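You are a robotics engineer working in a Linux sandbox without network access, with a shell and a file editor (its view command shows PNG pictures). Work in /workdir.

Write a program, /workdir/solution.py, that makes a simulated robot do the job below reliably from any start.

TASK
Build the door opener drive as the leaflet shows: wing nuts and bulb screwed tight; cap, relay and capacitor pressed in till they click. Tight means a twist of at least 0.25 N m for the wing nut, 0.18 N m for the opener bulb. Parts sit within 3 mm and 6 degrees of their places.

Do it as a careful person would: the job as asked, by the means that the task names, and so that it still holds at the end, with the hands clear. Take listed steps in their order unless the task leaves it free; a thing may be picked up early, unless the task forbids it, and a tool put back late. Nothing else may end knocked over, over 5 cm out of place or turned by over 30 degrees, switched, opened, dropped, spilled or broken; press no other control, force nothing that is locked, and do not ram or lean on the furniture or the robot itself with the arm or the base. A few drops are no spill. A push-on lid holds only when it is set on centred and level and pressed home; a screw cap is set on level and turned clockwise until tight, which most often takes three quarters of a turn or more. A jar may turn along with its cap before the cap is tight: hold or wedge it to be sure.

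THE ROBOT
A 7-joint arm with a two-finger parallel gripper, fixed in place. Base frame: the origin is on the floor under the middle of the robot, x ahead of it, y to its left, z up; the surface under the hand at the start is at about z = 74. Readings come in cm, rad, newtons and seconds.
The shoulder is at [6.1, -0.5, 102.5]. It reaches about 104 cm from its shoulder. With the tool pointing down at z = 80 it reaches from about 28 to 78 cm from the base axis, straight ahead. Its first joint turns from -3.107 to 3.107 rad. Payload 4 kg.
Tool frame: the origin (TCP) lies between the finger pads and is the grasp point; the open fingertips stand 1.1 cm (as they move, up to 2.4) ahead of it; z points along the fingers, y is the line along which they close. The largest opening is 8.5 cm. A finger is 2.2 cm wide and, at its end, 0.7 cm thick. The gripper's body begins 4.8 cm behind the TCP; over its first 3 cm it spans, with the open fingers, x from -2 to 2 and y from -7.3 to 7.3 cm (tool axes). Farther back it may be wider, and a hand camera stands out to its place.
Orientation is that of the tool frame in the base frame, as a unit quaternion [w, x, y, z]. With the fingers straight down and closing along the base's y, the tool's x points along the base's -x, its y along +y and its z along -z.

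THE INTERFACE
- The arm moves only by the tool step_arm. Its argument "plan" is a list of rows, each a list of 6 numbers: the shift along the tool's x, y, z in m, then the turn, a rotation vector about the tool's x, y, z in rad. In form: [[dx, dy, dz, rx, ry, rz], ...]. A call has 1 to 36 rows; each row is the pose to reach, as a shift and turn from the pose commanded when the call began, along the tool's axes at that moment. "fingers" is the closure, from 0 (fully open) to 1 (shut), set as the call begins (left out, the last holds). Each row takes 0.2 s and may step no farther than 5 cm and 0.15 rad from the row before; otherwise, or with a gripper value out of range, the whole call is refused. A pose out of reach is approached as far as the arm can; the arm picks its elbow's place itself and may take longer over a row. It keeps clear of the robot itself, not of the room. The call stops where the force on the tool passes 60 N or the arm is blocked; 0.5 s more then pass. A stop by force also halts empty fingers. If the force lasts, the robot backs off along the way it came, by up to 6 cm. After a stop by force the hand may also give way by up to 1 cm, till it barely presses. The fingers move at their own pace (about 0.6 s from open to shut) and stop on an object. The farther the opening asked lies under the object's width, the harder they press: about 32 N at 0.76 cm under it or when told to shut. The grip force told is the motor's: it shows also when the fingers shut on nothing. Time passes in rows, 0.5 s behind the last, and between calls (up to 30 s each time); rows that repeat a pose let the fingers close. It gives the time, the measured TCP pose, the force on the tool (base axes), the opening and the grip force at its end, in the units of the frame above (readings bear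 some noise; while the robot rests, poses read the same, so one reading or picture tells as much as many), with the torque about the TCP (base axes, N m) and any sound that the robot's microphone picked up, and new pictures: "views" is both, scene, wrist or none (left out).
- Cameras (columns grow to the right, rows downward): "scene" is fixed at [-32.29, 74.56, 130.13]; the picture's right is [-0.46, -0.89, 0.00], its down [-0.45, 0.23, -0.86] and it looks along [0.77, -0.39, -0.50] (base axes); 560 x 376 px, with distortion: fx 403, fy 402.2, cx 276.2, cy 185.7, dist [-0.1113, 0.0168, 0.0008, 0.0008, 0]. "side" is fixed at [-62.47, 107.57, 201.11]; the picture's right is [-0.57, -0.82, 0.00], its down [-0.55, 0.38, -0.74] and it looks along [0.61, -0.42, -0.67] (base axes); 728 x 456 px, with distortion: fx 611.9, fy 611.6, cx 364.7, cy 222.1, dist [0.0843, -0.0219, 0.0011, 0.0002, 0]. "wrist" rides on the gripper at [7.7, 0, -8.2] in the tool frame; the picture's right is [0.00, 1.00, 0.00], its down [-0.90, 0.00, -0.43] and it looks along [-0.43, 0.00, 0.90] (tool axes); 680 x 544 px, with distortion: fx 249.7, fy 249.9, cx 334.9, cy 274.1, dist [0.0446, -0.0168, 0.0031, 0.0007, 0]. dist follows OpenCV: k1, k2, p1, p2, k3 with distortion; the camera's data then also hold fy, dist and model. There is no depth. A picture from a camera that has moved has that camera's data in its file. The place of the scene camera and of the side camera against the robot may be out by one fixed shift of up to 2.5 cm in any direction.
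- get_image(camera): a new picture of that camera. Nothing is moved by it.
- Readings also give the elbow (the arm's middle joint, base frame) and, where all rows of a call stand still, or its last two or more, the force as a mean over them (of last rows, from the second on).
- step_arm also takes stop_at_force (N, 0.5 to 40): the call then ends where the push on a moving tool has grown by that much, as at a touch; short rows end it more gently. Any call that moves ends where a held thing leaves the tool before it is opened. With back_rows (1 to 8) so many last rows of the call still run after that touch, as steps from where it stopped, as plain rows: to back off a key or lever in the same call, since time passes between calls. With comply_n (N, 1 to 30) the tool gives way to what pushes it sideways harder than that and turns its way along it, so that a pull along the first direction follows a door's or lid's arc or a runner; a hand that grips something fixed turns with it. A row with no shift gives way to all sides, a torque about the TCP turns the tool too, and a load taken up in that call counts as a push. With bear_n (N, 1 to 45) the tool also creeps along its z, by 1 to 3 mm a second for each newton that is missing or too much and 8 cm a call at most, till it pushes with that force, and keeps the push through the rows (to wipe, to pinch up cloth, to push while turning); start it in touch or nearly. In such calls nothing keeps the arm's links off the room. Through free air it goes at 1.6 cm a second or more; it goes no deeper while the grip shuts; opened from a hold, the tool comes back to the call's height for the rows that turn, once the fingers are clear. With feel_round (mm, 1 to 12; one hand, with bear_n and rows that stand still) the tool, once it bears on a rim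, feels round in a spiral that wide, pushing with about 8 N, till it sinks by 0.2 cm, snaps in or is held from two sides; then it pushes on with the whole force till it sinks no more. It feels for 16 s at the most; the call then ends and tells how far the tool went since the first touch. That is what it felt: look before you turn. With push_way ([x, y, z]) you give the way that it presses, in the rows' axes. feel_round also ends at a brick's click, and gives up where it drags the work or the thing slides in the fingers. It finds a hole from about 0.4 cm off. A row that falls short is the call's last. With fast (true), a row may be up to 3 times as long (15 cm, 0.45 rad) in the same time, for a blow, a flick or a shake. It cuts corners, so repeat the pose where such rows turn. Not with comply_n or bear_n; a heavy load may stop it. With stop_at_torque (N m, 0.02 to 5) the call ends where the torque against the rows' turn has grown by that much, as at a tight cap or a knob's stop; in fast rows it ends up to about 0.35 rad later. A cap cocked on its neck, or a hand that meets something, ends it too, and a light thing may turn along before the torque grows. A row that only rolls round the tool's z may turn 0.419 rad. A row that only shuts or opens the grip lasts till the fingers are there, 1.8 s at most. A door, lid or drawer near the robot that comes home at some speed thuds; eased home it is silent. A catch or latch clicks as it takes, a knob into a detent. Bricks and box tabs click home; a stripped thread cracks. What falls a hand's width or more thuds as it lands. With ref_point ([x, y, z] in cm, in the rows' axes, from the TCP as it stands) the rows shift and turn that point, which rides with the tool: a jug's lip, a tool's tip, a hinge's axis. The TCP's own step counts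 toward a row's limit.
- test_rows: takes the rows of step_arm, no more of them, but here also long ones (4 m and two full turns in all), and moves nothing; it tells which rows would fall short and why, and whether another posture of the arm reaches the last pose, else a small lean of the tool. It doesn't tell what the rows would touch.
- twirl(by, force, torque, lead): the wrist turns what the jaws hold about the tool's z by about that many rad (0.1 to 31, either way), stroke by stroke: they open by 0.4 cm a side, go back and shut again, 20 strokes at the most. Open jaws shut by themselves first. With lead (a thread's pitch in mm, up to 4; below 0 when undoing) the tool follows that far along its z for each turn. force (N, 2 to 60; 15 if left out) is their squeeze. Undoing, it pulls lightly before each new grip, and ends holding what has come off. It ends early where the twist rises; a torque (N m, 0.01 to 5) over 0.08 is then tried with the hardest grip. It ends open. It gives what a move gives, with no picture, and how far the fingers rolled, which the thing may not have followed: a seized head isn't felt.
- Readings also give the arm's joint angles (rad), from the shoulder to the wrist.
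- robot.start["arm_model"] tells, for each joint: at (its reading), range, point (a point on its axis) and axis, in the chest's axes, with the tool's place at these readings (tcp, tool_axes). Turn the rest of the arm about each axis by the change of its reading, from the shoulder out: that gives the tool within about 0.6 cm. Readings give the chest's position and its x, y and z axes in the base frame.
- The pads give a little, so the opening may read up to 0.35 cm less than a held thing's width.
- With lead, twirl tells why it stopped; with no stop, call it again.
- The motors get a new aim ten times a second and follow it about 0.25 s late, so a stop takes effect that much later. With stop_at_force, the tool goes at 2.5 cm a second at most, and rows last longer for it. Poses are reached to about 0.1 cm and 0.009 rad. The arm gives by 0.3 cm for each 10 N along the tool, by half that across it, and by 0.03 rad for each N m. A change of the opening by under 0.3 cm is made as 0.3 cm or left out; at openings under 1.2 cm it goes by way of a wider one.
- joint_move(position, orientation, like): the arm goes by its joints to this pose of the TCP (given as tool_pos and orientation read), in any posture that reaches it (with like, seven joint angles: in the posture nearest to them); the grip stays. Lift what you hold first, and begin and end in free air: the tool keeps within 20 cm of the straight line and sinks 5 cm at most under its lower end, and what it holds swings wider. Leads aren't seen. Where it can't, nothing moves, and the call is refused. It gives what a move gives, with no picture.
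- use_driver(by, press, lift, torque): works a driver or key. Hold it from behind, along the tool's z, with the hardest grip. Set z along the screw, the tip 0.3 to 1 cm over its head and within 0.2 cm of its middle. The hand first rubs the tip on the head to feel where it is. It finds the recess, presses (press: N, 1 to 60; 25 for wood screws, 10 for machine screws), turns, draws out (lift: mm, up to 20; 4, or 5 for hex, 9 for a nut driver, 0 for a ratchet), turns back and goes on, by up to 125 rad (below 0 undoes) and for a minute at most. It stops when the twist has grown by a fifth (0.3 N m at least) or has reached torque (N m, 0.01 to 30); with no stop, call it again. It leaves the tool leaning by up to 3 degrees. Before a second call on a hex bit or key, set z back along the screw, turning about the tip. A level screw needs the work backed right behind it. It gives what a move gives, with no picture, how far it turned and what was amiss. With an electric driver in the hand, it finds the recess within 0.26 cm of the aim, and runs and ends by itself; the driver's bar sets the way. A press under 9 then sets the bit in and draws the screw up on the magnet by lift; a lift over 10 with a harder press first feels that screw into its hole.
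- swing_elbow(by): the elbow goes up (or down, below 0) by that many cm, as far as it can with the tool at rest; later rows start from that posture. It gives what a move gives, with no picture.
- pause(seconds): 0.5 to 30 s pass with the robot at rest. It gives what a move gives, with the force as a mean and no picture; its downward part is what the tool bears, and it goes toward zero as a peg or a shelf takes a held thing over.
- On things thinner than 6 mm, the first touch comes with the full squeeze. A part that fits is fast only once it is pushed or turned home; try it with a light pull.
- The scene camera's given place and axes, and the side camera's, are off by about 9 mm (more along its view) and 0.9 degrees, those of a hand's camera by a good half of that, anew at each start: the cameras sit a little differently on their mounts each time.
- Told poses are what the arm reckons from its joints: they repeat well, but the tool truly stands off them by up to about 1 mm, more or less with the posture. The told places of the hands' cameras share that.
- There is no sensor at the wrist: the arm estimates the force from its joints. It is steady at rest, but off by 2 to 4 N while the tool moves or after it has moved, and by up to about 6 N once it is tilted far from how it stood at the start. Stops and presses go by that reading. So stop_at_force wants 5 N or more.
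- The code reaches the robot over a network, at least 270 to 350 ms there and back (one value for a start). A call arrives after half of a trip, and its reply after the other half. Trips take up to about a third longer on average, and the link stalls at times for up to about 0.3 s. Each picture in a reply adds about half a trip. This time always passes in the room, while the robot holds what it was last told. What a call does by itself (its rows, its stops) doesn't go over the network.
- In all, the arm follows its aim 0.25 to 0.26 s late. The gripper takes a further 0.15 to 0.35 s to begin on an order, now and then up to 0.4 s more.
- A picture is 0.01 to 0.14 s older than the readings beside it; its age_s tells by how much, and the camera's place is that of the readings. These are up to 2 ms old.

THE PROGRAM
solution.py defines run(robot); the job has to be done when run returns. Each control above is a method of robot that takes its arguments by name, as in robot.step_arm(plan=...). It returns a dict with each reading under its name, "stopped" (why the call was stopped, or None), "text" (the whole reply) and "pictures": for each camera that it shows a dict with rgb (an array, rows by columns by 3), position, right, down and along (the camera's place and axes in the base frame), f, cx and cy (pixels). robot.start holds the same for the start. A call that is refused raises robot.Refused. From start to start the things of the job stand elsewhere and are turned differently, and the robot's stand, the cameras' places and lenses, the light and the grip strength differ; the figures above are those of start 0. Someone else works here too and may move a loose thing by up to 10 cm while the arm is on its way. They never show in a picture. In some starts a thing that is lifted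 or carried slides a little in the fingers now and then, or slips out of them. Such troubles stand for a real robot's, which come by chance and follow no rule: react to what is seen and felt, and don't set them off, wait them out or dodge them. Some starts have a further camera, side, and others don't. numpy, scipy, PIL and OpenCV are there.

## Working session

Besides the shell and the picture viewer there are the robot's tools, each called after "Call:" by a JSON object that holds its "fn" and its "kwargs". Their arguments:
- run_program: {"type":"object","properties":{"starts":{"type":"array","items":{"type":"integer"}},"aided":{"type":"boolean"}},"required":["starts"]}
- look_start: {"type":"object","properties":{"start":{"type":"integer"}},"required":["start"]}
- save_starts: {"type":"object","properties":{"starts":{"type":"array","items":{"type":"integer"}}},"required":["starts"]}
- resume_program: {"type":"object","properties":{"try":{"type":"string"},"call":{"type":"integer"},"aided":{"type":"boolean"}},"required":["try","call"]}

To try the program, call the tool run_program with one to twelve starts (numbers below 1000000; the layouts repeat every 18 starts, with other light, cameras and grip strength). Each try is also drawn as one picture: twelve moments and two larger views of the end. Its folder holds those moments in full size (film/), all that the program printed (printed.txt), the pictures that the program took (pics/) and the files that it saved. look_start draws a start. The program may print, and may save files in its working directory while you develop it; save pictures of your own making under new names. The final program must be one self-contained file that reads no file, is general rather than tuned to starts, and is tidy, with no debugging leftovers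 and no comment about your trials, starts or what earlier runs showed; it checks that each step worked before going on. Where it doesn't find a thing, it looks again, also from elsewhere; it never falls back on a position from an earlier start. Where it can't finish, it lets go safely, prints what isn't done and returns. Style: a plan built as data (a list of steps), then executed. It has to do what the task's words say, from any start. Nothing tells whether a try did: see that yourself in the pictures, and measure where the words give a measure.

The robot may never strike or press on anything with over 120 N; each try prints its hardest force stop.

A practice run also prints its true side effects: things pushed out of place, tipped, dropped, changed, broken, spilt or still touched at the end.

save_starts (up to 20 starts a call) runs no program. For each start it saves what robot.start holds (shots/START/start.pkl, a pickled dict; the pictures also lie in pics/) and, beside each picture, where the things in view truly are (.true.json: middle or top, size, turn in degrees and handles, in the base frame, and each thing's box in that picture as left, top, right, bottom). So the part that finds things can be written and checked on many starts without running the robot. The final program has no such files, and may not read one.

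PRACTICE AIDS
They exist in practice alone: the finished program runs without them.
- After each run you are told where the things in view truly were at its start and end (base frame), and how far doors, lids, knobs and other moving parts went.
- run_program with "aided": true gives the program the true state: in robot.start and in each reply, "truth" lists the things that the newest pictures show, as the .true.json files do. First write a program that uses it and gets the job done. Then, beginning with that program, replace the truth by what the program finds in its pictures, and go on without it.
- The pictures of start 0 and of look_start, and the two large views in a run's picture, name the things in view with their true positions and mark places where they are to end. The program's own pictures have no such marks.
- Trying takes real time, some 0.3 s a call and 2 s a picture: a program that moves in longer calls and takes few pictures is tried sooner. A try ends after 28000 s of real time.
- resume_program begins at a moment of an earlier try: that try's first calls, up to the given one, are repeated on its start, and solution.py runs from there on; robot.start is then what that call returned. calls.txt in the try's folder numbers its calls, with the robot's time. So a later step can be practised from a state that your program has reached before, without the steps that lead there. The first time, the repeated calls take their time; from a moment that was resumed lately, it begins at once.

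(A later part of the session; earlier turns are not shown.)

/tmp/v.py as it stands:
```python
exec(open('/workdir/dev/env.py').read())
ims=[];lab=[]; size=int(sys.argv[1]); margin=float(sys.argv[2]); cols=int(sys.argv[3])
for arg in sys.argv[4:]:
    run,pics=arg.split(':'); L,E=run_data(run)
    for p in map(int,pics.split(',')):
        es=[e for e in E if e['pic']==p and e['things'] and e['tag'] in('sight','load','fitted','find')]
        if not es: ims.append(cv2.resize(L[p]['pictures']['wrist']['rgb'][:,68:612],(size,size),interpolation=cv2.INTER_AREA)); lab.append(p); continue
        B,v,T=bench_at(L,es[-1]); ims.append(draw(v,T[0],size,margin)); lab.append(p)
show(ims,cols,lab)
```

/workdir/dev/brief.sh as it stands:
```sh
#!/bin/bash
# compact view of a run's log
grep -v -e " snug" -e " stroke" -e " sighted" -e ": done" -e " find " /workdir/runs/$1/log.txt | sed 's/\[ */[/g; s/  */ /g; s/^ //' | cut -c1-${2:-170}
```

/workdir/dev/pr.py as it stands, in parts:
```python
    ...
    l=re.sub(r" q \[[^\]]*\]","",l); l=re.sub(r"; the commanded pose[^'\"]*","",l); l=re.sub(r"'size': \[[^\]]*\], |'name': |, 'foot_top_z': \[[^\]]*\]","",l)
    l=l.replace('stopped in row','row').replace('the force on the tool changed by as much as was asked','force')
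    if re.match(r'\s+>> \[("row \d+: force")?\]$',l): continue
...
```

```bash
cd /workdir; ls runs | grep 034; for s in 6 7 8 9 10; do ls -la runs/034_start$s 2>/dev/null | head -12; done; dmesg 2>/dev/null | tail -5; free -m; df -h /workdir | tail -1; du -sh runs; ps aux --sort=-rss | head -5 | cut -c1-160; cat /sys/fs/cgroup/memory.events 2>/dev/null
```

```text
034_start10
034_start11
034_start6
034_start7
034_start8
034_start9
total 268
drwxr-xr-x  4 agent agent   4096 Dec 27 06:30 .
drwxr-xr-x 79 agent agent   4096 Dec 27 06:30 ..
drwxr-xr-x  2 agent agent  61440 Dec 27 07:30 .link
-rw-r--r--  1 agent agent  21480 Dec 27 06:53 log.txt
drwxr-xr-x  2 agent agent  16384 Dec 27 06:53 pics
-rw-r--r--  1 agent agent    473 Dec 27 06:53 printed.txt
-rw-r--r--  1 agent agent    161 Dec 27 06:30 solution.py
-rw-r--r--  1 agent agent 142641 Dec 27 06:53 trace.txt
total 204
drwxr-xr-x  4 agent agent   4096 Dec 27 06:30 .
drwxr-xr-x 79 agent agent   4096 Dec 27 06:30 ..
drwxr-xr-x  2 agent agent  36864 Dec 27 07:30 .link
-rw-r--r--  1 agent agent  13141 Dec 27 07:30 log.txt
drwxr-xr-x  2 agent agent  20480 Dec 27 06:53 pics
-rw-r--r--  1 agent agent    920 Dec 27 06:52 printed.txt
-rw-r--r--  1 agent agent    161 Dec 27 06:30 solution.py
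-rw-r--r--  1 agent agent 109894 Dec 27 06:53 trace.txt
total 208
drwxr-xr-x  4 agent agent   4096 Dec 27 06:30 .
drwxr-xr-x 79 agent agent   4096 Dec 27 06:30 ..
drwxr-xr-x  2 agent agent  36864 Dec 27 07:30 .link
-rw-r--r--  1 agent agent  16645 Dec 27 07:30 log.txt
drwxr-xr-x  2 agent agent  12288 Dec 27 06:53 pics
-rw-r--r--  1 agent agent    664 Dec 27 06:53 printed.txt
-rw-r--r--  1 agent agent    161 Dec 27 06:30 solution.py
-rw-r--r--  1 agent agent 111797 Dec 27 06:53 trace.txt
total 288
drwxr-xr-x  4 agent agent   4096 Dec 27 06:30 .
drwxr-xr-x 79 agent agent   4096 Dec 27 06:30 ..
drwxr-xr-x  2 agent agent  65536 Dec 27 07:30 .link
-rw-r--r--  1 agent agent  19248 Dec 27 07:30 log.txt
drwxr-xr-x  2 agent agent  20480 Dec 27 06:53 pics
-rw-r--r--  1 agent agent    773 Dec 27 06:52 printed.txt
-rw-r--r--  1 agent agent    161 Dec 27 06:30 solution.py
-rw-r--r--  1 agent agent 156136 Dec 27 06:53 trace.txt
total 180
drwxr-xr-x  4 agent agent  4096 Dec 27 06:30 .
drwxr-xr-x 79 agent agent  4096 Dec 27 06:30 ..
drwxr-xr-x  2 agent agent 36864 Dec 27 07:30 .link
-rw-r--r--  1 agent agent 14091 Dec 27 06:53 log.txt
drwxr-xr-x  2 agent agent 12288 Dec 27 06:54 pics
-rw-r--r--  1 agent agent   463 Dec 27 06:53 printed.txt
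-rw-r--r--  1 agent agent   161 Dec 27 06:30 solution.py
-rw-r--r--  1 agent agent 91985 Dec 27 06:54 trace.txt
               total        used        free      shared  buff/cache   available
Mem:            3984         345        3604          13         267        3639
Swap:              0           0           0
/dev/vda        252G  5.6G   76G   7% /
4.1G	runs
USER       PID %CPU %MEM    VSZ   RSS TTY      STAT START   TIME COMMAND
root         1  0.4  0.3  65964 13456 ?        S<Ll 00:59   1:55 /process_api --firecracker-init --addr 0.0.0.0:2024 --max-ws-buffer-size 32768 --block-local-co
agent     7594  0.0  0.1   7112  4240 ?        R    07:40   0:00 ps aux --sort=-rss
agent     7596  0.0  0.0   7696  3340 ?        S    07:40   0:00 cut -c1-160
```

```bash
cd /workdir; tail -n 2 runs/034_start{7,8,9}/log.txt | cut -c1-200; python dev/drops.py 034 | cut -c1-300
```

```text
==> runs/034_start7/log.txt <==
 710   1975 inspect sprocket 0.32 <[30.45 45.63 75.82] tilt128.0 yaw-119 err[-14.35  23.73   0.12] t32 y83.0> pic189 [0.31 0.18 0.32 0.2  0.26]
 737   2040 find sprocket 0.34 <[37.27 51.84 75.82] tilt128.0 yaw-49 err[-7.53 29.94  0.12] t32 y83.0>

==> runs/034_start8/log.txt <==
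 734   2010 setback 0
 744   2032 find board 0.90 <[63.67  1.93 74.77] tilt95.4 yaw-57 err[-0.03  0.03 -0.03] t95 y-57.0>

==> runs/034_start9/log.txt <==
1021   2531 width 6.01 6.05 0.13
1037   2570 inspect board 0.90 <[60.45 -9.82 74.8 ] tilt95.3 yaw-44 err[ 0.05  0.08 -0.  ] t95 y-44.0> pic250 [0.9  0.9  0.66 0.51 0.2  0.85]
s10 bearing DROP ! f0.70(180/180 e0.1) i0.72(180/180 e0.1) s0.71(180/180 e0.1) i0.70(72/71 e0.1) s0.71(72/71 e0.1) REC
s10 shaft DROP ! s0.41(0/91 e8.2)p29 f0.66(90/91 e0.1) i0.74(90/91 e0.1) s0.66(90/91 e0.1) i0.68(90/91 e0.1) s0.61(90/91 e0.1) REC
s10 gear DROP ! f0.86 i0.82 s0.86 REC
s10 spacer DROP ! f0.73 i0.76 s0.79 REC
s10 bridge DROP ! f0.78(1/17 e0.1) i0.81(15/17 e0.1) !nograsp !nograsp !nograsp !nograsp FAI
s10 nut !gone REC
s10 nut DROP ! f0.78 i0.69 s0.81 REC
s10 bearing DROP ! f0.74(180/180 e0.1) i0.69(180/180 e0.1) s0.73(180/180 e0.0) i0.70(72/71 e0.1) s0.74(72/71 e0.1) s0.85 REC
s10 sprocket DROP ! f0.55(128/120 e0.2) i0.57(121/120 e0.1) s0.61(121/120 e0.1) !slip f0.48(180/120 e0.6) i0.48(128/120 e0.1)p115 s0.54(128/120 e0.1)p116 s0.59 REC
s10 cap DROP !
s11 bearing DROP ! f0.77(72/71 e0.1) i0.71(72/71 e0.1) s0.62(72/71 e0.1) !slip f0.75(72/71 e0.1) i0.73(72/71 e0.1) s0.74(72/71 e0.2) !slip f0.76(72/71 e0.1) i0.74(72/71 e0.1) s0.74(72/71 e0.1) s0.87 REC
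s11 shaft DROP ! s0.35(0/91 e6.2)p40 f0.67(90/91 e0.1) i0.75(90/91 e0.1) s0.65(90/91 e0.1) i0.74(90/91 e0.2) s0.70(90/91 e0.3) REC
s11 gear DROP ! f0.86 i0.83 s0.85 !slip f0.55(180/5 e1.7) i0.65(175/5 e0.1) s0.47(175/5 e0.1)p68 !gone f0.55(180/5 e1.3) i0.65(176/5 e0.1) s0.46(176/5 e0.1)p75 !gone f0.51(180/5 e1.7) i0.61(176/5 e0.1) s0.34(176/5 e0.1)p82 !gone FAI
s11 spacer DROP ! f0.67(0/180 e0.1) i0.59(0/180 e0.1) s0.67(0/180 e0.1) REC
s11 bridge DROP ! f0.83 i0.78 s0.84 REC FAI
s11 nut DROP ! f0.76(121/121 e0.1) i0.75(121/121 e0.0) s0.73(121/121 e0.1) s0.73(121/121 e0.1) !slip f0.77(121/121 e0.1) i0.68(121/121 e0.1) s0.72(121/121 e0.1) !met f0.77(121/121 e0.1) i0.72(121/121 e0.1) s0.72(121/121 e0.0) !met f0.77(121/121 e0.1) i0.68(121/121 e0.0) s0.74(121/121 e0.1) !met FAI
s11 nut !met DROP ! f0.79 i0.69 s0.81 REC
s11 bearing DROP ! f0.76(72/71 e0.2) i0.76(72/71 e0.1) s0.70(72/71 e0.1) s0.86 REC
s11 sprocket DROP ! f0.61 i0.61 s0.65 REC
s11 cap DROP ! f0.77(180/180 e0.1) i0.70(180/180 e0.0) s0.76(180/180 e0.1) i0.72(90/90 e0.1) s0.79(90/90 e0.2) !slip f0 f0.25(90/88 e122.2) f0.24(90/88 e121.9) !lost f0 f0.24(90/88 e122.2) f0.23(180/88 e122.4) !lost f0 f0.25(90/88 e121.5) f0.26(90/88 e121.8) !lost FAI
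s11 board DROP ! f0.93(95/95 e0.2) i0.91(95/95 e0.1) s0.89(95/95 e0.1) i0.90(95/95 e0.1) s0.90(96/95 e0.1) REC
s11 bulb REC
s11 capacitor DROP ! f0.75(90/90 e0.1) i0.71(90/90 e0.1) s0.78(90/90 e0.0) s0.66 REC
s11 relay !slip !stuck !noclick !noclick !noclick FAI
s6 bearing DROP ! f0.73(90/85 e0.1) i0.68(90/85 e0.1) s0.71(90/85 e0.1) s0.88 REC
s6 shaft DROP ! s0.38(1/91 e7.7)p26 f0.72(90/91 e0.1) i0.74(90/91 e0.1) s0.70(90/91 e0.1) i0.78(90/91 e0.1) s0.73(90/91 e0.1) REC
s6 gear DROP ! f0.87 i0.85 s0.85 REC
s6 spacer DROP ! f0.65(90/90 e0.1) i0.66(90/90 e0.1) s0.68(90/90 e0.1) s0.83(0/180 e0.1) REC
s6 bridge DROP ! f0.83(4/6 e0.1) i0.82(6/6 e0.1) s0.89(6/6 e0.1) REC
s6 nut DROP ! f0.70(121/121 e0.1) i0.72(121/121 e0.0) s0.75(121/121 e0.1) s0.83 REC
s6 nut !width DROP ! f0.74(121/121 e0.1) i0.69(121/121 e0.0) s0.65(121/121 e0.0) !met f0.71(121/121 e0.1) i0.67(121/121 e0.0) s0.80(121/121 e0.0) !met f0.72(121/121 e0.0) i0.68(121/121 e0.0) s0.65(121/121 e0.0) !met FAI
s6 bearing DROP ! f0.88 i0.84 s0.88 REC
s6 sprocket DROP ! f0.61 i0.62 s0.70 REC
s6 cap DROP ! f0.79(90/90 e0.0) i0.78(90/90 e0.0) s0.76(90/90 e0.0) i0.75(180/180 e0.1) s0.75(180/180 e0.1) i0.80(90/88 e0.1) s0.76(90/88 e0.1) s0.77 REC
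s6 board DROP ! f0.91(95/95 e0.1) i0.89(95/95 e0.1) s0.90(95/95 e0.0) i0.90(96/95 e0.1) s0.89(95/95 e0.1) REC
s6 bulb REC
s6 capacitor DROP !
s7 bearing REC
s7 shaft DROP ! s0.34(0/0 e5.4)p18 f0.28(90/0 e13.8) f0.31(90/0 e11.3) f0.28(90/0 e11.9) !lost s0.33(0/0 e5.4)p37 f0.49(90/0 e19.9) i0.17(90/0 e20.0)p43 f0.31(90/0 e8.1) f0.31(90/0 e12.5) !lost s0.30(0/0 e5.4)p59 f0.45(90/0 e20.0) i0.23(89/0 e20.2)p65 f0.29(90/0 e8.0) f0.27(90/0 e12.3) !lost s0.33(0
s7 gear DROP ! f0.59(180/16 e0.8) i0.72(164/16 e0.1) s0.40(164/16 e0.1)p110 !gone f0.58(180/16 e0.8) i0.71(163/16 e0.1) s0.44(163/16 e0.1)p117 !gone f0.59(180/16 e0.8) i0.69(165/16 e0.1) s0.46(165/16 e0.1)p124 !gone f0.60(180/16 e0.8) i0.71(163/16 e0.1) s0.49(163/16 e0.1)p131 !gone FAI
s7 spacer DROP ! f0.66 i0.70 s0.67 REC(unseen)
s7 bridge DROP ! f0.87 i0.83 s0.90 REC
s7 nut DROP ! f0.61(121/112 e0.2) i0.64(113/112 e0.2) s0.66(113/112 e0.1) !width f0.61(121/90 e0.1) i0.66(92/90 e0.1) !nograsp !nograsp !nograsp FAI
s7 nut !nograsp !nograsp !nograsp !nograsp !nograsp FAI
s7 bearing DROP ! f0.70(72/71 e0.1) i0.76(72/71 e0.1) s0.68(72/71 e0.1) s0.86 REC
s7 sprocket DROP ! f0.40(180/32 e0.9) i0.44(0/32 e0.9)p180 f0.34(128/32 e23.1) i0.32(128/32 e23.7)p189 f0.34(128/32 e29.9)
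s8 bearing DROP ! f0.86 i0.81 s0.83 REC
s8 shaft DROP ! s0.34(0/91 e5.8)p25 f0.71(90/91 e0.1) i0.73(90/91 e0.1) s0.70(90/91 e0.1) i0.73(90/91 e0.1) s0.71(90/91 e0.1) REC
s8 gear DROP ! f0.63(180/16 e0.8) i0.71(164/16 e0.1) s0.71(164/16 e0.1) i0.70(90/90 e0.1) s0.65(90/90 e0.2) s0.81 REC
s8 spacer DROP ! f0.76(0/180 e0.0) i0.76(0/180 e0.1) s0.80(0/180 e0.0) REC
s8 bridge DROP ! f0.82(1/15 e0.2) i0.83(14/15 e0.1) !nograsp !nograsp !nograsp !nograsp FAI
s8 nut DROP ! f0.77 i0.70 s0.84 REC
s8 nut DROP ! f0.71(121/121 e0.1) i0.72(121/121 e0.1) s0.75(121/121 e0.1) !slip f0.74(121/121 e0.1) i0.73(121/121 e0.1) s0.76(121/121 e0.1) i0.71(121/121 e0.1) s0.73(121/121 e0.1) !width f0.64(121/90 e0.1) i0.66(94/90 e0.1) !nograsp !nograsp FAI
s8 bearing DROP ! f0.72(180/180 e0.1) i0.70(180/180 e0.1) s0.72(180/180 e0.1) i0.75(90/90 e0.1) s0.67(90/90 e0.1) s0.87 REC
s8 sprocket DROP ! f0.60 i0.60 s0.68 REC
s8 cap DROP ! f0.74(90/89 e0.1) i0.74(90/89 e0.0) s0.14(90/89 e8.0)p135 !gone f0.76(90/89 e0.1) i0.70(90/89 e0.0) s0.74(90/89 e0.0) s0.59(0/180 e0.1) REC
s8 board DROP ! f0.90(95/95 e0.0)
s9 bearing DROP ! f0 f0.15(72/0 e45.3) f0.32(72/0 e46.0) s0.89 s0.83 REC
s9 shaft DROP ! s0.35(0/91 e9.0)p38 f0.67(90/91 e0.2) i0.75(90/91 e0.1) s0.66(90/91 e0.2) i0.72(90/91 e0.1) s0.65(90/91 e0.1) !stuck REC
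s9 gear !gone DROP ! f0.85 i0.82 s0.85 REC
s9 spacer DROP ! f0.59(90/90 e0.1) i0.52(90/90 e0.1)p76 s0.54(90/90 e0.2)p77 !width f0.58(90/90 e0.1) i0.50(90/90 e0.1)p83 s0.55(90/90 e0.2) s0.77(0/180 e0.1) REC
s9 bridge DROP ! f0.89 i0.83 s0.88 REC
s9 nut DROP ! f0.80 i0.74 s0.83 REC
s9 nut DROP ! f0.77(121/121 e0.1) i0.74(121/121 e0.1) s0.76(121/121 e0.1) !width f0.63(121/90 e0.1) i0.68(93/90 e0.1) !nograsp !nograsp !nograsp FAI
s9 bearing !lost !lost !lost !lost !lost FAI
s9 sprocket DROP ! f0.55 i0.57 s0.65 REC
s9 cap DROP ! f0.77(90/90 e0.1) i0.73(90/90 e0.1) s0.72(90/90 e0.1) s0.80 REC
s9 board DROP ! f0.88(95/95 e0.1) i0.89(95/95 e0.1) s0.88(95/95 e0.1) i0.90(95/95 e0.1)
```

```bash
cd /workdir; for s in 6 7 8 9 10 11; do grep -B3 "left the tool" runs/034_start$s/log.txt | grep "carry\|width\|left the" | sed 's/\[ */[/g; s/  */ /g; s/stopped in//; s/: the held.*//' | tr '\n' ';' | cut -c1-900; echo; done; dev/brief.sh 034_start11 170 | awk '/step relay/{p=1} p' | head -32; dev/brief.sh 034_start9 170 | head -22 | tail -16
```

```text
 420 1164 carry w3.7 38>49 c7.3 open5.7/5.7 seat=False; 424 1174 >>  row 1;


 535 1458 carry w4.0 26>25 c7.3 open4.7/6.0 seat=False; 539 1496 width 3.95 4.00 0.13; 540 1497 >>  row 3;

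 74 194 carry w2.72 12>60 c4.6 open4.7/4.7 seat=False; 78 205 width 2.76 2.72 0.57; 79 207 >>  row 6; 104 271 carry w2.72 57>15 c5.1 open4.7/4.7 seat=True; 108 279 width 2.81 2.72 0.06; 109 282 >>  row 6; 276 691 carry w2.58 0>0 c0.1 open4.6/4.6 seat=True; 280 700 width 2.60 2.58 0.16; 282 704 >> the held thing left the tool; the commanded pose is now the measured one; 483 1266 carry w3.7 39>48 c9.5 open4.4/5.7 seat=False; 487 1277 >>  row 1; 889 2462 carry w1.76 38>52 c6.9 open3.8/3.8 seat=False; 893 2470 width 1.76 1.76 0.04; 896 2481 >> the held thing left the tool; the commanded pose is now the measured one;1301 3437 carry w2.78 38>38 c4.8 open4.8/4.8 seat=False;1305 3445 width 2.81 2.78 0.06;1307 3450 >>  row 4;

1296 3426 step relay
1301 3437 sight relay 0.87 <[87.14 26.15 75.47] tilt0.0 yaw54 err[-0.06 -0.15 -0.03] t0 y-127.0> pic301
1301 3437 carry w2.78 38>38 c4.8 open4.8/4.8 seat=False
1305 3445 width 2.81 2.78 0.06
1307 3450 >> stopped in row 4: the held thing left the tool; the commanded pose is now the measured one
1307 3450 PRINT relay: the part has slipped out of the fingers
1307 3450 setback 0
1326 3498 inspect relay 0.86 <[68.28 40.2 75.47] tilt0.0 yaw37 err[-0.02 -0.1 -0.03] t180 y127.0> pic307 [0.68 0.86 0.73 0.81]
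1331 3517 sight relay 0.85 <[68.25 40.19 75.47] tilt0.0 yaw37 err[-0.05 -0.11 -0.03] t180 y127.0> pic308
1331 3517 carry w2.78 8>8 c2.5 open4.8/4.8 seat=True
1335 3525 width 2.81 2.78 0.08
1337 3530 REFUSED joint_move it found no way there; nothing moved
1337 3530 REFUSED joint_move it found no way there; nothing moved
1338 3534 REFUSED joint_move it found no way there; nothing moved
1340 3539 REFUSED joint_move it found no way there; nothing moved
1340 3539 REFUSED joint_move it found no way there; nothing moved
1345 3551 load 0.40 <[31.85 41.91 79.35] tilt2.2 yaw-137 err[-0.05 0.01 0.05] t179 y-45.0> pic309 [-0.06 0.09 -0.04] [0.1 2.2 1.5]
1345 3551 chassis 0.56 [0.06 -0.07] -0.03
1347 3555 lowered 1.55 STOP [0. -1.6 1.3] False
1348 3572 felt 1.54 [0.16 0.33] None
1349 3574 lowered 1.56 STOP [0.7 0.1 1. ] False
1350 3592 felt 1.54 [0.36 0.24] None
1351 3593 lowered 1.56 STOP [0.7 0.6 0.9] False
1352 3595 PRINT relay: the relay does not go into its seat
1352 3595 setback 1
1357 3609 load 0.36 <[31.83 41.99 78.85] tilt0.2 yaw46 err[0.03 -0.01 -0.85] t178 y137.0> pic310 [-0.16 -0.04 -0.03] [0.2 -0.5 -0.5]
1357 3609 chassis 0.60 [-0.1 0.1] 0.08
1359 3612 lowered 2.00 STOP [-0.2 -1.2 0.9] False
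1360 3622 >> stopped in row 4: it sank and bears again, or is held from two sides; the commanded pose is now the measured one
1360 3622 felt -0.05 [0.29 -0.1 ] stopped in row 4: it sank and bears again, or is held from two sides; the commanded pose is now the measured one
1361 3623 lowered -0.06 None [-0.2 -1.1 4. ] False
1362 3625 lowered 0.68 None [-4.3 -6.2 22.4] False
41 140 carry w2.72 0>0 c0.6 open4.7/4.7 seat=True
45 148 width 2.74 2.72 0.08
47 153 DROP <[7.08 49.33 83.72] tilt44.6 yaw-3 err[4.28 -4.97 8.72] t0 y108.0>
49 156 >> heard: thud, thud, thud, thud
49 156 PRINT lower bearing: test drop
49 156 setback 0
107 297 sight bearing 0.89 <[17.34 81.88 75.03] tilt0.0 yaw7 err[0.04 0.08 0.03] t0 y160.0> pic33
107 297 carry w2.72 22>22 c3.0 open4.7/4.7 seat=False
111 306 width 2.74 2.72 0.09
121 329 sight bearing 0.83 <[-1.35 52.22 75.03] tilt0.0 yaw21 err[0.05 0.02 0.03] t0 y-74.0> pic34
121 329 carry w2.72 0>0 c1.0 open4.7/4.7 seat=True
125 337 width 2.77 2.72 0.06
129 352 load 0.71 <[31.72 40.89 78.81] tilt0.7 yaw180 err[0.12 -0.01 0.01] t0 y70.0> pic35 [0.12 0.06 -0.09] [-0.2 -0.6 0.2]
129 352 chassis 0.65 [0.05 -0.04] -0.06
131 357 lowered 0.14 STOP [1.5 -2.1 1.5] False
134 362 chassis 0.69 [-0.03 0.03] 0.03
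```

```bash
cd /workdir; for s in 6 8 9 11; do dev/brief.sh 034_start$s 120 | grep -A2 "carry w3.7" | grep -v "^--" | cut -d' ' -f1,3- | tr '\n' ';' | cut -c1-1200; echo; done; ls runs/034_start7/pics | head -5; ls runs/034_start7/pics | wc -l
```

```text
383 carry w3.7 39>48 c7.5 open5.7/5.7 seat=False;387 width 3.76 3.70 0.04;398 sight nut 0.83 <[55.37 17.66 74.97] tilt0.0 yaw0 err[-0.03 -0.04 -0.03] t0 y-179.0> pic79;450 carry w3.7 30>30 c4.2 open5.7/5.7 seat=False;454 width 0.00 3.70 0.04;454 PRINT right wing nut: the fingers closed to 0.00 cm instead of 3.70 cm;476 carry w3.7 15>15 c1.9 open5.7/5.7 seat=False;480 width 3.80 3.70 0.05;482 DROP <[69.07 29.54 81.12] tilt14.2 yaw83 err[-8.13 -0.46 6.12] t0 y-94.0>;508 carry w3.7 1>1 c1.7 open5.7/5.7 seat=False;511 PRINT right wing nut: the fingers met something on their way;511 setback 2;534 carry w3.7 1>1 c2.1 open5.7/5.7 seat=False;537 PRINT right wing nut: the fingers met something on their way;537 setback 3;560 carry w3.7 1>1 c4.7 open5.7/5.7 seat=False;563 PRINT right wing nut: the fingers met something on their way;563 setback 4;

420 carry w3.7 38>49 c7.3 open5.7/5.7 seat=False;424 >> stopped in row 1: the held thing left the tool; the commanded pose is now the measured one;424 PRINT right wing nut: the part has slipped out of the fingers;448 carry w3.7 1>1 c1.6 open4.9/5.7 seat=False;452 width 3.79 3.70 0.07;467 inspect nut 0.71 <[57.08 -6. 74.71] tilt121.0 yaw90 err[0.08 -0. 0.01] t121 y90.0> pic97 [0.71 0.38 0.71 0.37 0;472 carry w3.7 31>56 c7.5 open5.7/5.7 seat=False;476 width 2.64 3.70 0.29;476 PRINT right wing nut: the fingers closed to 2.64 cm instead of 3.70 cm;

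551 carry w3.7 31>56 c8.4 open5.7/5.7 seat=False;555 width 2.63 3.70 0.15;555 PRINT right wing nut: the fingers closed to 2.63 cm instead of 3.70 cm;

483 carry w3.7 39>48 c9.5 open4.4/5.7 seat=False;487 >> stopped in row 1: the held thing left the tool; the commanded pose is now the measured one;487 PRINT left wing nut: the part has slipped out of the fingers;511 carry w3.7 31>56 c9.3 open5.7/5.7 seat=False;514 PRINT left wing nut: the fingers met something on their way;514 setback 2;538 carry w3.7 31>56 c10.7 open5.7/5.7 seat=False;541 PRINT left wing nut: the fingers met something on their way;541 setback 3;565 carry w3.7 31>56 c12.3 open5.7/5.7 seat=False;568 PRINT left wing nut: the fingers met something on their way;568 setback 4;592 carry w3.7 31>56 c7.7 open5.7/5.7 seat=False;595 PRINT right wing nut: the fingers met something on their way;595 setback 0;

000_scene.json
000_scene.png
000_side.json
000_side.png
000_wrist.json
402
```

```bash
cd /workdir; sed -n '1305,1308p;1345,1363p' runs/034_start11/trace.txt | cut -c1-175; echo; sed -n '893,897p' runs/034_start11/trace.txt | cut -c1-175;  sed -n '280,283p' runs/034_start11/trace.txt | cut -c1-175; dev/brief.sh 034_start11 170 | tail -24 | head -9; python /tmp/v.py 300 2.2 4 034_start11:309,310,311,312,68,75,82
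```

```text
1305 step_arm 1 {'fingers': 1.0} [0.0, -0.0, 0.0, -0.0, 0.0, -0.0] -> [86.59, 25.39, 77.32] F[-0.9, 0.0, -0.7] w2.81 q[0.15, 1.32, 0.03, 0.6, -0.66, 0.84, 1.14] 
1306 step_arm 5 {} [3.6, -0.0, -4.8, 0.0, 0.0, 0.0] -> [86.58, 25.4, 83.32] F[-1.8, -0.2, -1.1] w2.81 q[0.16, 1.24, 0.05, 0.58, -0.63, 0.92, 1.07] 
1307 step_arm 4 {} [-1.6, -9.6, -1.9, 29.4, 19.4, -0.0] -> [77.4, 29.16, 83.93] F[-1.3, -1.3, -0.4] w0.0 q[-0.01, 1.18, -0.26, 0.94, -0.8, 0.89, 1.46] stopped in row 4: the he
1308 step_arm 1 {'fingers': 1.0} [0.0, -0.0, 0.0, -0.0, 0.0, -0.0] -> [77.42, 29.14, 83.91] F[-1.3, -1.4, -0.5] w0.0 q[-0.01, 1.18, -0.26, 0.94, -0.8, 0.89, 1.46] 
1345 step_arm 1 {} [0.0, 0.0, 0.0, -0.0, 0.0, 0.0] -> [32.0, 42.08, 81.53] F[-0.5, -0.6, 8.9] w2.81 q[0.99, 0.78, -0.0, 1.49, -0.03, 1.0, -0.19] 
1346 step_arm 3 {} [0.2, -0.0, 1.7, -0.6, -3.9, -2.5] -> [32.13, 42.3, 80.84] F[-0.7, -4.2, 26.9] w2.81 q[0.99, 0.81, -0.01, 1.45, -0.03, 1.04, -0.17] 
1347 step_arm 13 {'stop_at_force': 8} [0.1, 0.0, 2.5, -0.0, -1.1, 0.1] -> [32.11, 42.29, 80.19] F[0.0, -1.6, 1.3] w2.81 q[0.98, 0.82, -0.02, 1.46, -0.03, 1.02, -0.16] stopped 
1348 step_arm 4 {'bear_n': 10, 'feel_round': 4, 'push_way': [0.16, 0.01, 0.99]} [0.0, -0.0, 0.0, -0.0, 0.0, 0.0] -> [32.12, 42.42, 80.18] F[-1.1, -0.6, 7.6] w2.81 q[0.97, 0.82
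1349 step_arm 10 {'stop_at_force': 8} [0.3, 0.0, 1.8, 0.0, -0.0, -0.0] -> [32.25, 42.37, 80.2] F[0.7, 0.1, 1.0] w2.81 q[0.96, 0.82, -0.04, 1.47, -0.03, 1.01, -0.16] stopped in
1350 step_arm 4 {'bear_n': 10, 'feel_round': 4, 'push_way': [0.15, 0.02, 0.99]} [0.0, -0.0, 0.0, -0.0, 0.0, 0.0] -> [32.32, 42.33, 80.18] F[-1.5, 1.2, 6.5] w2.81 q[0.96, 0.82,
1351 step_arm 10 {'stop_at_force': 8} [0.3, 0.0, 1.8, 0.0, 0.0, 0.0] -> [32.24, 42.31, 80.2] F[0.7, 0.6, 0.9] w2.81 q[0.96, 0.82, -0.04, 1.46, -0.02, 1.01, -0.17] stopped in r
1352 step_arm 2 {} [-0.1, -0.0, -0.8, 0.0, -0.0, 0.0] -> [32.25, 42.22, 80.98] F[0.1, 0.9, -1.9] w2.81 q[0.96, 0.8, -0.04, 1.46, -0.02, 1.03, -0.17] 
1353 step_arm 1 {'fingers': 1.0} [0.0, 0.0, -0.0, 0.0, -0.0, 0.0] -> [32.27, 42.21, 80.96] F[0.2, 0.9, -1.9] w2.81 q[0.96, 0.81, -0.04, 1.46, -0.02, 1.03, -0.17] 
1354 step_arm 3 {} [-1.0, -0.1, -5.9, 0.0, 0.0, -0.0] -> [32.26, 42.19, 86.97] F[0.8, 0.5, -1.5] w2.81 q[0.96, 0.72, -0.04, 1.4, -0.02, 1.17, -0.18] 
1355 joint_move 0 {'position': [31.55, 41.62, 81.04]}  -> [31.59, 41.57, 81.08] F[-0.4, 0.6, -1.5] w2.81 q[1.04, 0.62, -0.01, 1.87, 0.12, 0.48, 2.8] 
1356 step_arm 1 {} [-0.0, 0.1, 0.0, -0.3, 0.1, -0.2] -> [31.52, 41.68, 80.97] F[-0.9, 0.1, -1.1] w2.81 q[1.02, 0.63, -0.03, 1.86, 0.11, 0.49, 2.82] 
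1357 step_arm 1 {} [0.0, 0.0, 0.0, 0.0, -0.0, -0.0] -> [31.5, 41.67, 80.96] F[-0.9, 0.0, -1.0] w2.81 q[1.03, 0.63, -0.02, 1.86, 0.11, 0.49, 2.82] 
1358 step_arm 2 {} [0.3, 0.1, 1.1, -0.1, 0.3, 1.3] -> [31.59, 41.8, 80.56] F[0.0, -1.5, 12.3] w2.81 q[0.99, 0.64, -0.08, 1.88, 0.2, 0.46, 2.72] 
1359 step_arm 12 {'stop_at_force': 8} [0.6, 0.0, 2.2, 0.3, 2.0, -0.4] -> [31.56, 41.83, 80.59] F[-0.2, -1.2, 0.9] w2.81 q[0.98, 0.64, -0.09, 1.87, 0.2, 0.47, 2.72] stopped in 
1360 step_arm 4 {'bear_n': 10, 'feel_round': 4, 'push_way': [0.18, -0.01, 0.98]} [0.0, -0.0, 0.0, -0.0, 0.0, 0.0] -> [31.71, 41.57, 78.54] F[0.2, -0.3, 0.9] w2.81 q[1.0, 0.68,
1361 step_arm 2 {'stop_at_force': 8} [0.0, 0.0, 0.3, 0.0, -0.0, -0.0] -> [31.72, 41.57, 78.53] F[-0.2, -1.1, 4.0] w2.81 q[1.01, 0.68, -0.06, 1.88, 0.25, 0.43, 2.66] 
1362 step_arm 6 {'stop_at_force': 22} [0.2, 0.0, 1.1, 0.0, 0.0, 0.0] -> [31.68, 41.6, 78.41] F[-4.3, -6.2, 22.4] w2.81 q[1.02, 0.68, -0.05, 1.88, 0.26, 0.42, 2.65] 
1363 step_arm 1 {'fingers': 0.44} [0.0, 0.0, 0.0, 0.0, 0.0, -0.0] -> [31.69, 41.66, 78.38] F[-0.4, 0.4, -0.7] w4.8 q[1.02, 0.68, -0.05, 1.88, 0.26, 0.42, 2.64] 

893 step_arm 1 {'fingers': 1.0} [0.0, 0.0, 0.0, 0.0, -0.0, 0.0] -> [65.89, -8.74, 76.78] F[1.4, -1.2, 2.2] w1.76 q[0.19, 0.93, 0.07, 1.63, 1.1, 0.63, 1.0] 
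894 step_arm 6 {} [-3.7, -0.0, -4.7, -0.0, -0.0, -0.0] -> [65.86, -8.79, 82.76] F[-0.2, -0.4, -0.5] w1.76 q[0.15, 0.82, 0.01, 1.62, 1.02, 0.72, 1.14] 
895 step_arm 3 {} [-3.7, -0.0, -4.7, -0.0, -0.0, -0.0] -> [65.83, -8.79, 88.82] F[1.0, -1.0, 0.3] w1.76 q[0.12, 0.72, -0.04, 1.58, 0.94, 0.83, 1.28] 
896 joint_move 0 {'position': [65.25, -9.63, 86.64]}  -> [66.02, -5.57, 85.19] F[-1.3, -2.0, 1.0] w0.0 q[-0.24, 0.67, -0.15, 2.08, 0.02, -0.4, 0.11] the held thing left the to
897 step_arm 1 {'fingers': 1.0} [-0.0, -0.0, -0.0, 0.0, -0.0, -0.0] -> [66.03, -5.57, 85.19] F[-1.3, -1.6, 0.6] w0.0 q[-0.24, 0.67, -0.15, 2.08, 0.02, -0.4, 0.11] 
280 step_arm 1 {'fingers': 1.0} [0.0, 0.0, 0.0, -0.0, 0.0, -0.0] -> [24.89, 47.56, 78.68] F[0.0, -0.5, 1.3] w2.6 q[1.2, 0.78, 0.02, 1.6, -0.03, 0.76, -2.32] 
281 step_arm 5 {} [-0.0, 0.0, -6.0, -0.0, 0.0, -0.0] -> [24.96, 47.57, 84.62] F[0.7, 0.2, -1.2] w2.6 q[1.21, 0.68, 0.03, 1.56, -0.03, 0.91, -2.31] 
282 joint_move 0 {'position': [42.06, 37.11, 95.77]}  -> [33.06, 44.23, 89.39] F[0.9, -1.2, 0.8] w0.0 q[1.02, 0.63, -0.0, 1.48, 0.0, 1.03, -2.0] the held thing left the tool; 
283 step_arm 1 {'fingers': 1.0} [-0.0, 0.0, 0.0, 0.0, -0.0, -0.0] -> [32.79, 44.33, 89.25] F[0.9, -0.3, 1.0] w0.0 q[1.02, 0.63, -0.0, 1.48, 0.0, 1.03, -2.0] 
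1357 3609 chassis 0.60 [-0.1 0.1] 0.08
1359 3612 lowered 2.00 STOP [-0.2 -1.2 0.9] False
1360 3622 >> stopped in row 4: it sank and bears again, or is held from two sides; the commanded pose is now the measured one
1360 3622 felt -0.05 [0.29 -0.1 ] stopped in row 4: it sank and bears again, or is held from two sides; the commanded pose is now the measured one
1361 3623 lowered -0.06 None [-0.2 -1.1 4. ] False
1362 3625 lowered 0.68 None [-4.3 -6.2 22.4] False
1365 3630 chassis 0.63 [-0. -0.] -0.03
1365 3630 fitted relay 0.24 <[31.73 42.02 76.54] tilt0.1 yaw44 err[-0.07 -0.08 -0.36] t161 y135.0> pic311 [-0.03 0.01 0.06]
1369 3640 lowered 1.42 None [-4.7 -5.7 30.8] False
```

View /workdir/pics/a.png

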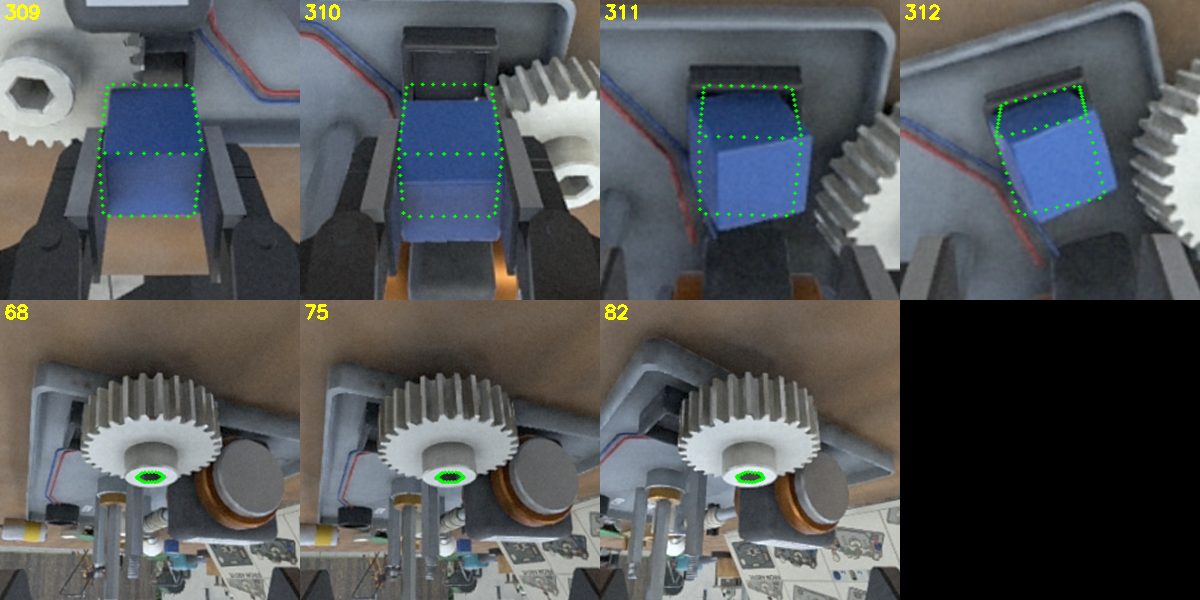

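```bash
cd /workdir; ls; ls dev src; wc -l src/*.py; cat solution.py; cat dev/live.py; free -m
```

```text
dev
log.txt
pics
runs
shots
solution.py
src
start0
trace.txt
dev:
brief.sh
cal.pkl
chain.py
collect.py
data.py
drops.py
env.py
fit0.py
found.pkl
lib0.py
live.py
m4.pkl
mont.py
pr.py
rec.py
sift.pkl
slides.py
snug.py
src_029
src_033
stat.py
sub.py
t1.py
t10.py
t2.py
t3.py
t4.py
t5.py
t6.py
t7.py
t8.py
t9.py
tipped.py
truth.py
vis0.py
ws.py

src:
a_geometry.py
b_hand.py
c_shape.py
cc_kinds.py
d_view.py
e_search.py
f_arm.py
g_room.py
h_grasp.py
i_bench.py
k_plan.py
l_builder.py
   107 src/a_geometry.py
   111 src/b_hand.py
   228 src/c_shape.py
    78 src/cc_kinds.py
   207 src/d_view.py
   236 src/e_search.py
    71 src/f_arm.py
    67 src/g_room.py
   196 src/h_grasp.py
   310 src/i_bench.py
    59 src/k_plan.py
   332 src/l_builder.py
  2002 total
RESUME=None; STOP=None; SEED=1; DROP="bearing shaft gear spacer bridge nut sprocket cap board capacitor relay".split()
exec(open('/workdir/dev/live.py').read())
import glob,os,pickle,time,sys,traceback
for f in sorted(glob.glob('/workdir/src/*.py')): exec(compile(open(f).read(),f,'exec'))
np.set_printoptions(precision=2,suppress=True,linewidth=200)
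KIND={'flanged bearing':'bearing','drive shaft':'shaft','nylon gear':'gear','shaft spacer':'spacer','bearing bridge':'bridge','chain sprocket':'sprocket','control board':'board','wing nut':'nut','shaft cap':'cap','motor capacitor':'capacitor','motor relay':'relay','opener bulb':'bulb'}
LOG=open('log.txt','w'); TRACE=open('trace.txt','w',1); EVENTS=[]; STATE={}
class Rec:
    def __init__(s,robot): s.r=robot; s.start=robot.start; s.Refused=robot.Refused; s.log=[robot.start]; s.n=0; s.last=robot.start
    def __getattr__(s,name):
        f=getattr(s.r,name)
        def call(**kw):
            try: out=f(**kw)
            except s.Refused as e:
                note('REFUSED',name,str(e)[:160]); raise
            s.n+=1; s.last=out
            TRACE.write(f"{s.n} {name} {len(kw.get('plan',[]))} { {k:np.round(v,2).tolist() for k,v in kw.items() if k not in('plan','like','orientation','views')} } {np.round(100*np.array(kw['plan'][-1]),1).tolist() if 'plan' in kw else ''} -> {out['tool_pos']} F{out['contact_force']} w{out['width']} q{np.round(out['joint angles'],2).tolist()} {(out.get('stopped') or '')[:110]}\n")
            for l in out['text'].split('\n'):
                if l.startswith('heard'): note('  >>',l)
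            if out.get('stopped') and 'as was asked' not in out['stopped'] and 'amount asked' not in out['stopped']: note('  >>',out['stopped'][:150])
            if out.get('pictures'): s.log.append(out)
            return out
        return call
def fmt(x):
    if isinstance(x,(float,np.floating)): return f'{x:.2f}'
    if isinstance(x,Thing):
        t=f'<{x.middle} tilt{np.degrees(tilt_of(x.place)):.1f} yaw{np.degrees(yaw_of(x.place)):.0f}'
        c=[k for k in REC.log[-1].get('truth',[]) if KIND.get(k['name'],k['name'])==x.kind]
        if c:
            k=min(c,key=lambda k:norm(x.middle-k['centre'])); t+=f" err{x.middle-k['centre']} t{k['tilt']} y{k['yaw']}"
        return t+'>'
    if isinstance(x,View): return f'pic{len(REC.log)-1}'
    if isinstance(x,Step): return x.name
    if isinstance(x,Transfer):
        ln=lambda t:round(np.degrees(np.arccos(np.clip(-t.tool[2,2],-1,1))))
        return f'w{x.grip.width} {ln(x.pick)}>{ln(x.put)} c{x.cost:.1f} open{x.pick.opening:.1f}/{x.put.opening:.1f} seat={x.to_seat}'
    if isinstance(x,np.ndarray) and x.shape==(4,4): return f'{x[:3,3]} {np.degrees(turn_of(x)).round(1)}'
    if isinstance(x,str): return x[:150] if not ('as was asked' in x or 'amount asked' in x) else 'STOP'
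    if isinstance(x,list) and x and isinstance(x[0],(float,np.floating)): return str(np.array(x))
    return str(x)
def note(*a):
    LOG.write(f'{REC.n:4d} {REC.last["clock"]:6.0f} '+' '.join(map(fmt,a))+'\n'); LOG.flush()
    b=STATE.get('b')
    if b and a[0] in('sight','inspect','load','fitted','step','setback','find','chassis'):
        B=b.bench; tup=lambda t:t and (t.kind,t.place)
        EVENTS.append(dict(tag=a[0],n=REC.n,pic=len(REC.log)-1,things=[tup(x) for x in a if isinstance(x,Thing)],text=' '.join(map(fmt,a)),
            mount=B.mount,table=tup(B.table),chassis=tup(B.chassis),loose=[tup(t) for t in B.loose],fitted={PLAN.index(k):tup(v) for k,v in B.fitted.items()},load=tup(B.load),grip=b.grip and b.grip.width))
_init=Builder.__init__
def init(s,robot): _init(s,robot); STATE['b']=s
Builder.__init__=init
_print=print
def print(*a): note('PRINT',*a); (_print(*a) if not str(a[0]).endswith(': done') else 0)
_run=run
def restore(b,path,n):
    e=[e for e in pickle.load(open(path+'/events.pkl','rb')) if e['n']<=n][-1]; B=b.bench; th=lambda t:t and Thing(*t)
    B.mount=e['mount']; B.table=th(e['table']); B.chassis=th(e['chassis']); B.loose=[th(t) for t in e['loose']]; B.fitted={PLAN[k]:th(v) for k,v in e['fitted'].items()}
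    return len(e['fitted'])
def run(robot):
    global REC,PLAN
    REC=Rec(robot); t0=time.time()
    try:
        if RESUME:
            def survey(s): pass
            b=Builder(REC) if robot.start.get('pictures',{}).get('wrist') else None
            if not b:
                REC.start=REC.step_arm(plan=[[0]*6],views='wrist'); b=Builder(REC)
            k=restore(b,*RESUME)
            for st in PLAN[k:STOP]: note('step',st.name); b.carry_out(st)
        else: _run(REC)
    except Exception: note(traceback.format_exc()[-140:]); _print(traceback.format_exc()[-900:])
    finally:
        for r in REC.log:
            for p in r.get('pictures',{}).values():
                if 'rgb' in p and not isinstance(p['rgb'],bytes): p['rgb']=cv2.imencode('.jpg',p['rgb'],[1,97,cv2.IMWRITE_JPEG_SAMPLING_FACTOR,cv2.IMWRITE_JPEG_SAMPLING_FACTOR_444])[1].tobytes()
        pickle.dump(REC.log,open('log.pkl','wb')); pickle.dump(EVENTS,open('events.pkl','wb'))
        _print('calls',REC.n,'pics',len(REC.log),'clock',REC.last['clock'],'real',round(time.time()-t0))

def drop_test(robot):
    """dev only: drop each part once on its way, then let the program recover and fit it"""
    b=Builder(robot); b.survey(); arm,B=b.arm,b.bench
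    rng=np.random.default_rng(int(abs(B.chassis.place[0,3])*1000)+SEED); dropped=set(); take=b.take; broken=False
    def dropping(part,step,fussy):
        carry=take(part,step,fussy)
        if step in dropped or step.kind not in DROP: return carry
        dropped.add(step)
        for k in range(60):
            way=unit((B.seat(step)[:3,3]-arm.tool[:3,3])*(1,1,0))
            goal=shift(*(way*rng.uniform(0,8)+rng.normal(0,2,3)*(1,1,0)+UP*rng.uniform(-2,3)))@arm.tool@pose(turn=rng.normal(0,0.3,3)*(1,1,0))
            if norm(wrist_of(goal))<71 and moved(inv(B.table.place),goal[:3,3])[1]>10 and B.obstacles().clear(between(arm.tool,goal,6)[2:],arm.opening+1.5,B.load,0.3): arm.line(goal); break
        else: return carry
        note('DROP',B.held()[0]); arm.jaws(arm.opening+1.5); arm.rows([arm.tool]*5); raise Setback('test drop')
    b.take=dropping
    for step in PLAN:
        note('step',step.name)
        try:
            if broken and PLAN.index(step)<10:
                if step.kind not in DROP: continue
                b.shunned=[]; b.insist(step.name,lambda _:B.load or b.fetch(step)); note('RECOVERED',B.sight_load(B.look())); b.set_aside()
            else: b.carry_out(step); note('RECOVERED')
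        except Setback as e:
            note('FAILED',step.kind,str(e)); broken=True; b.withdraw()
    b.withdraw()
if globals().get('DROP'): _run=drop_test; ATTEMPTS=5
               total        used        free      shared  buff/cache   available
Mem:            3984         349        3454          13         413        3634
Swap:              0           0           0
```

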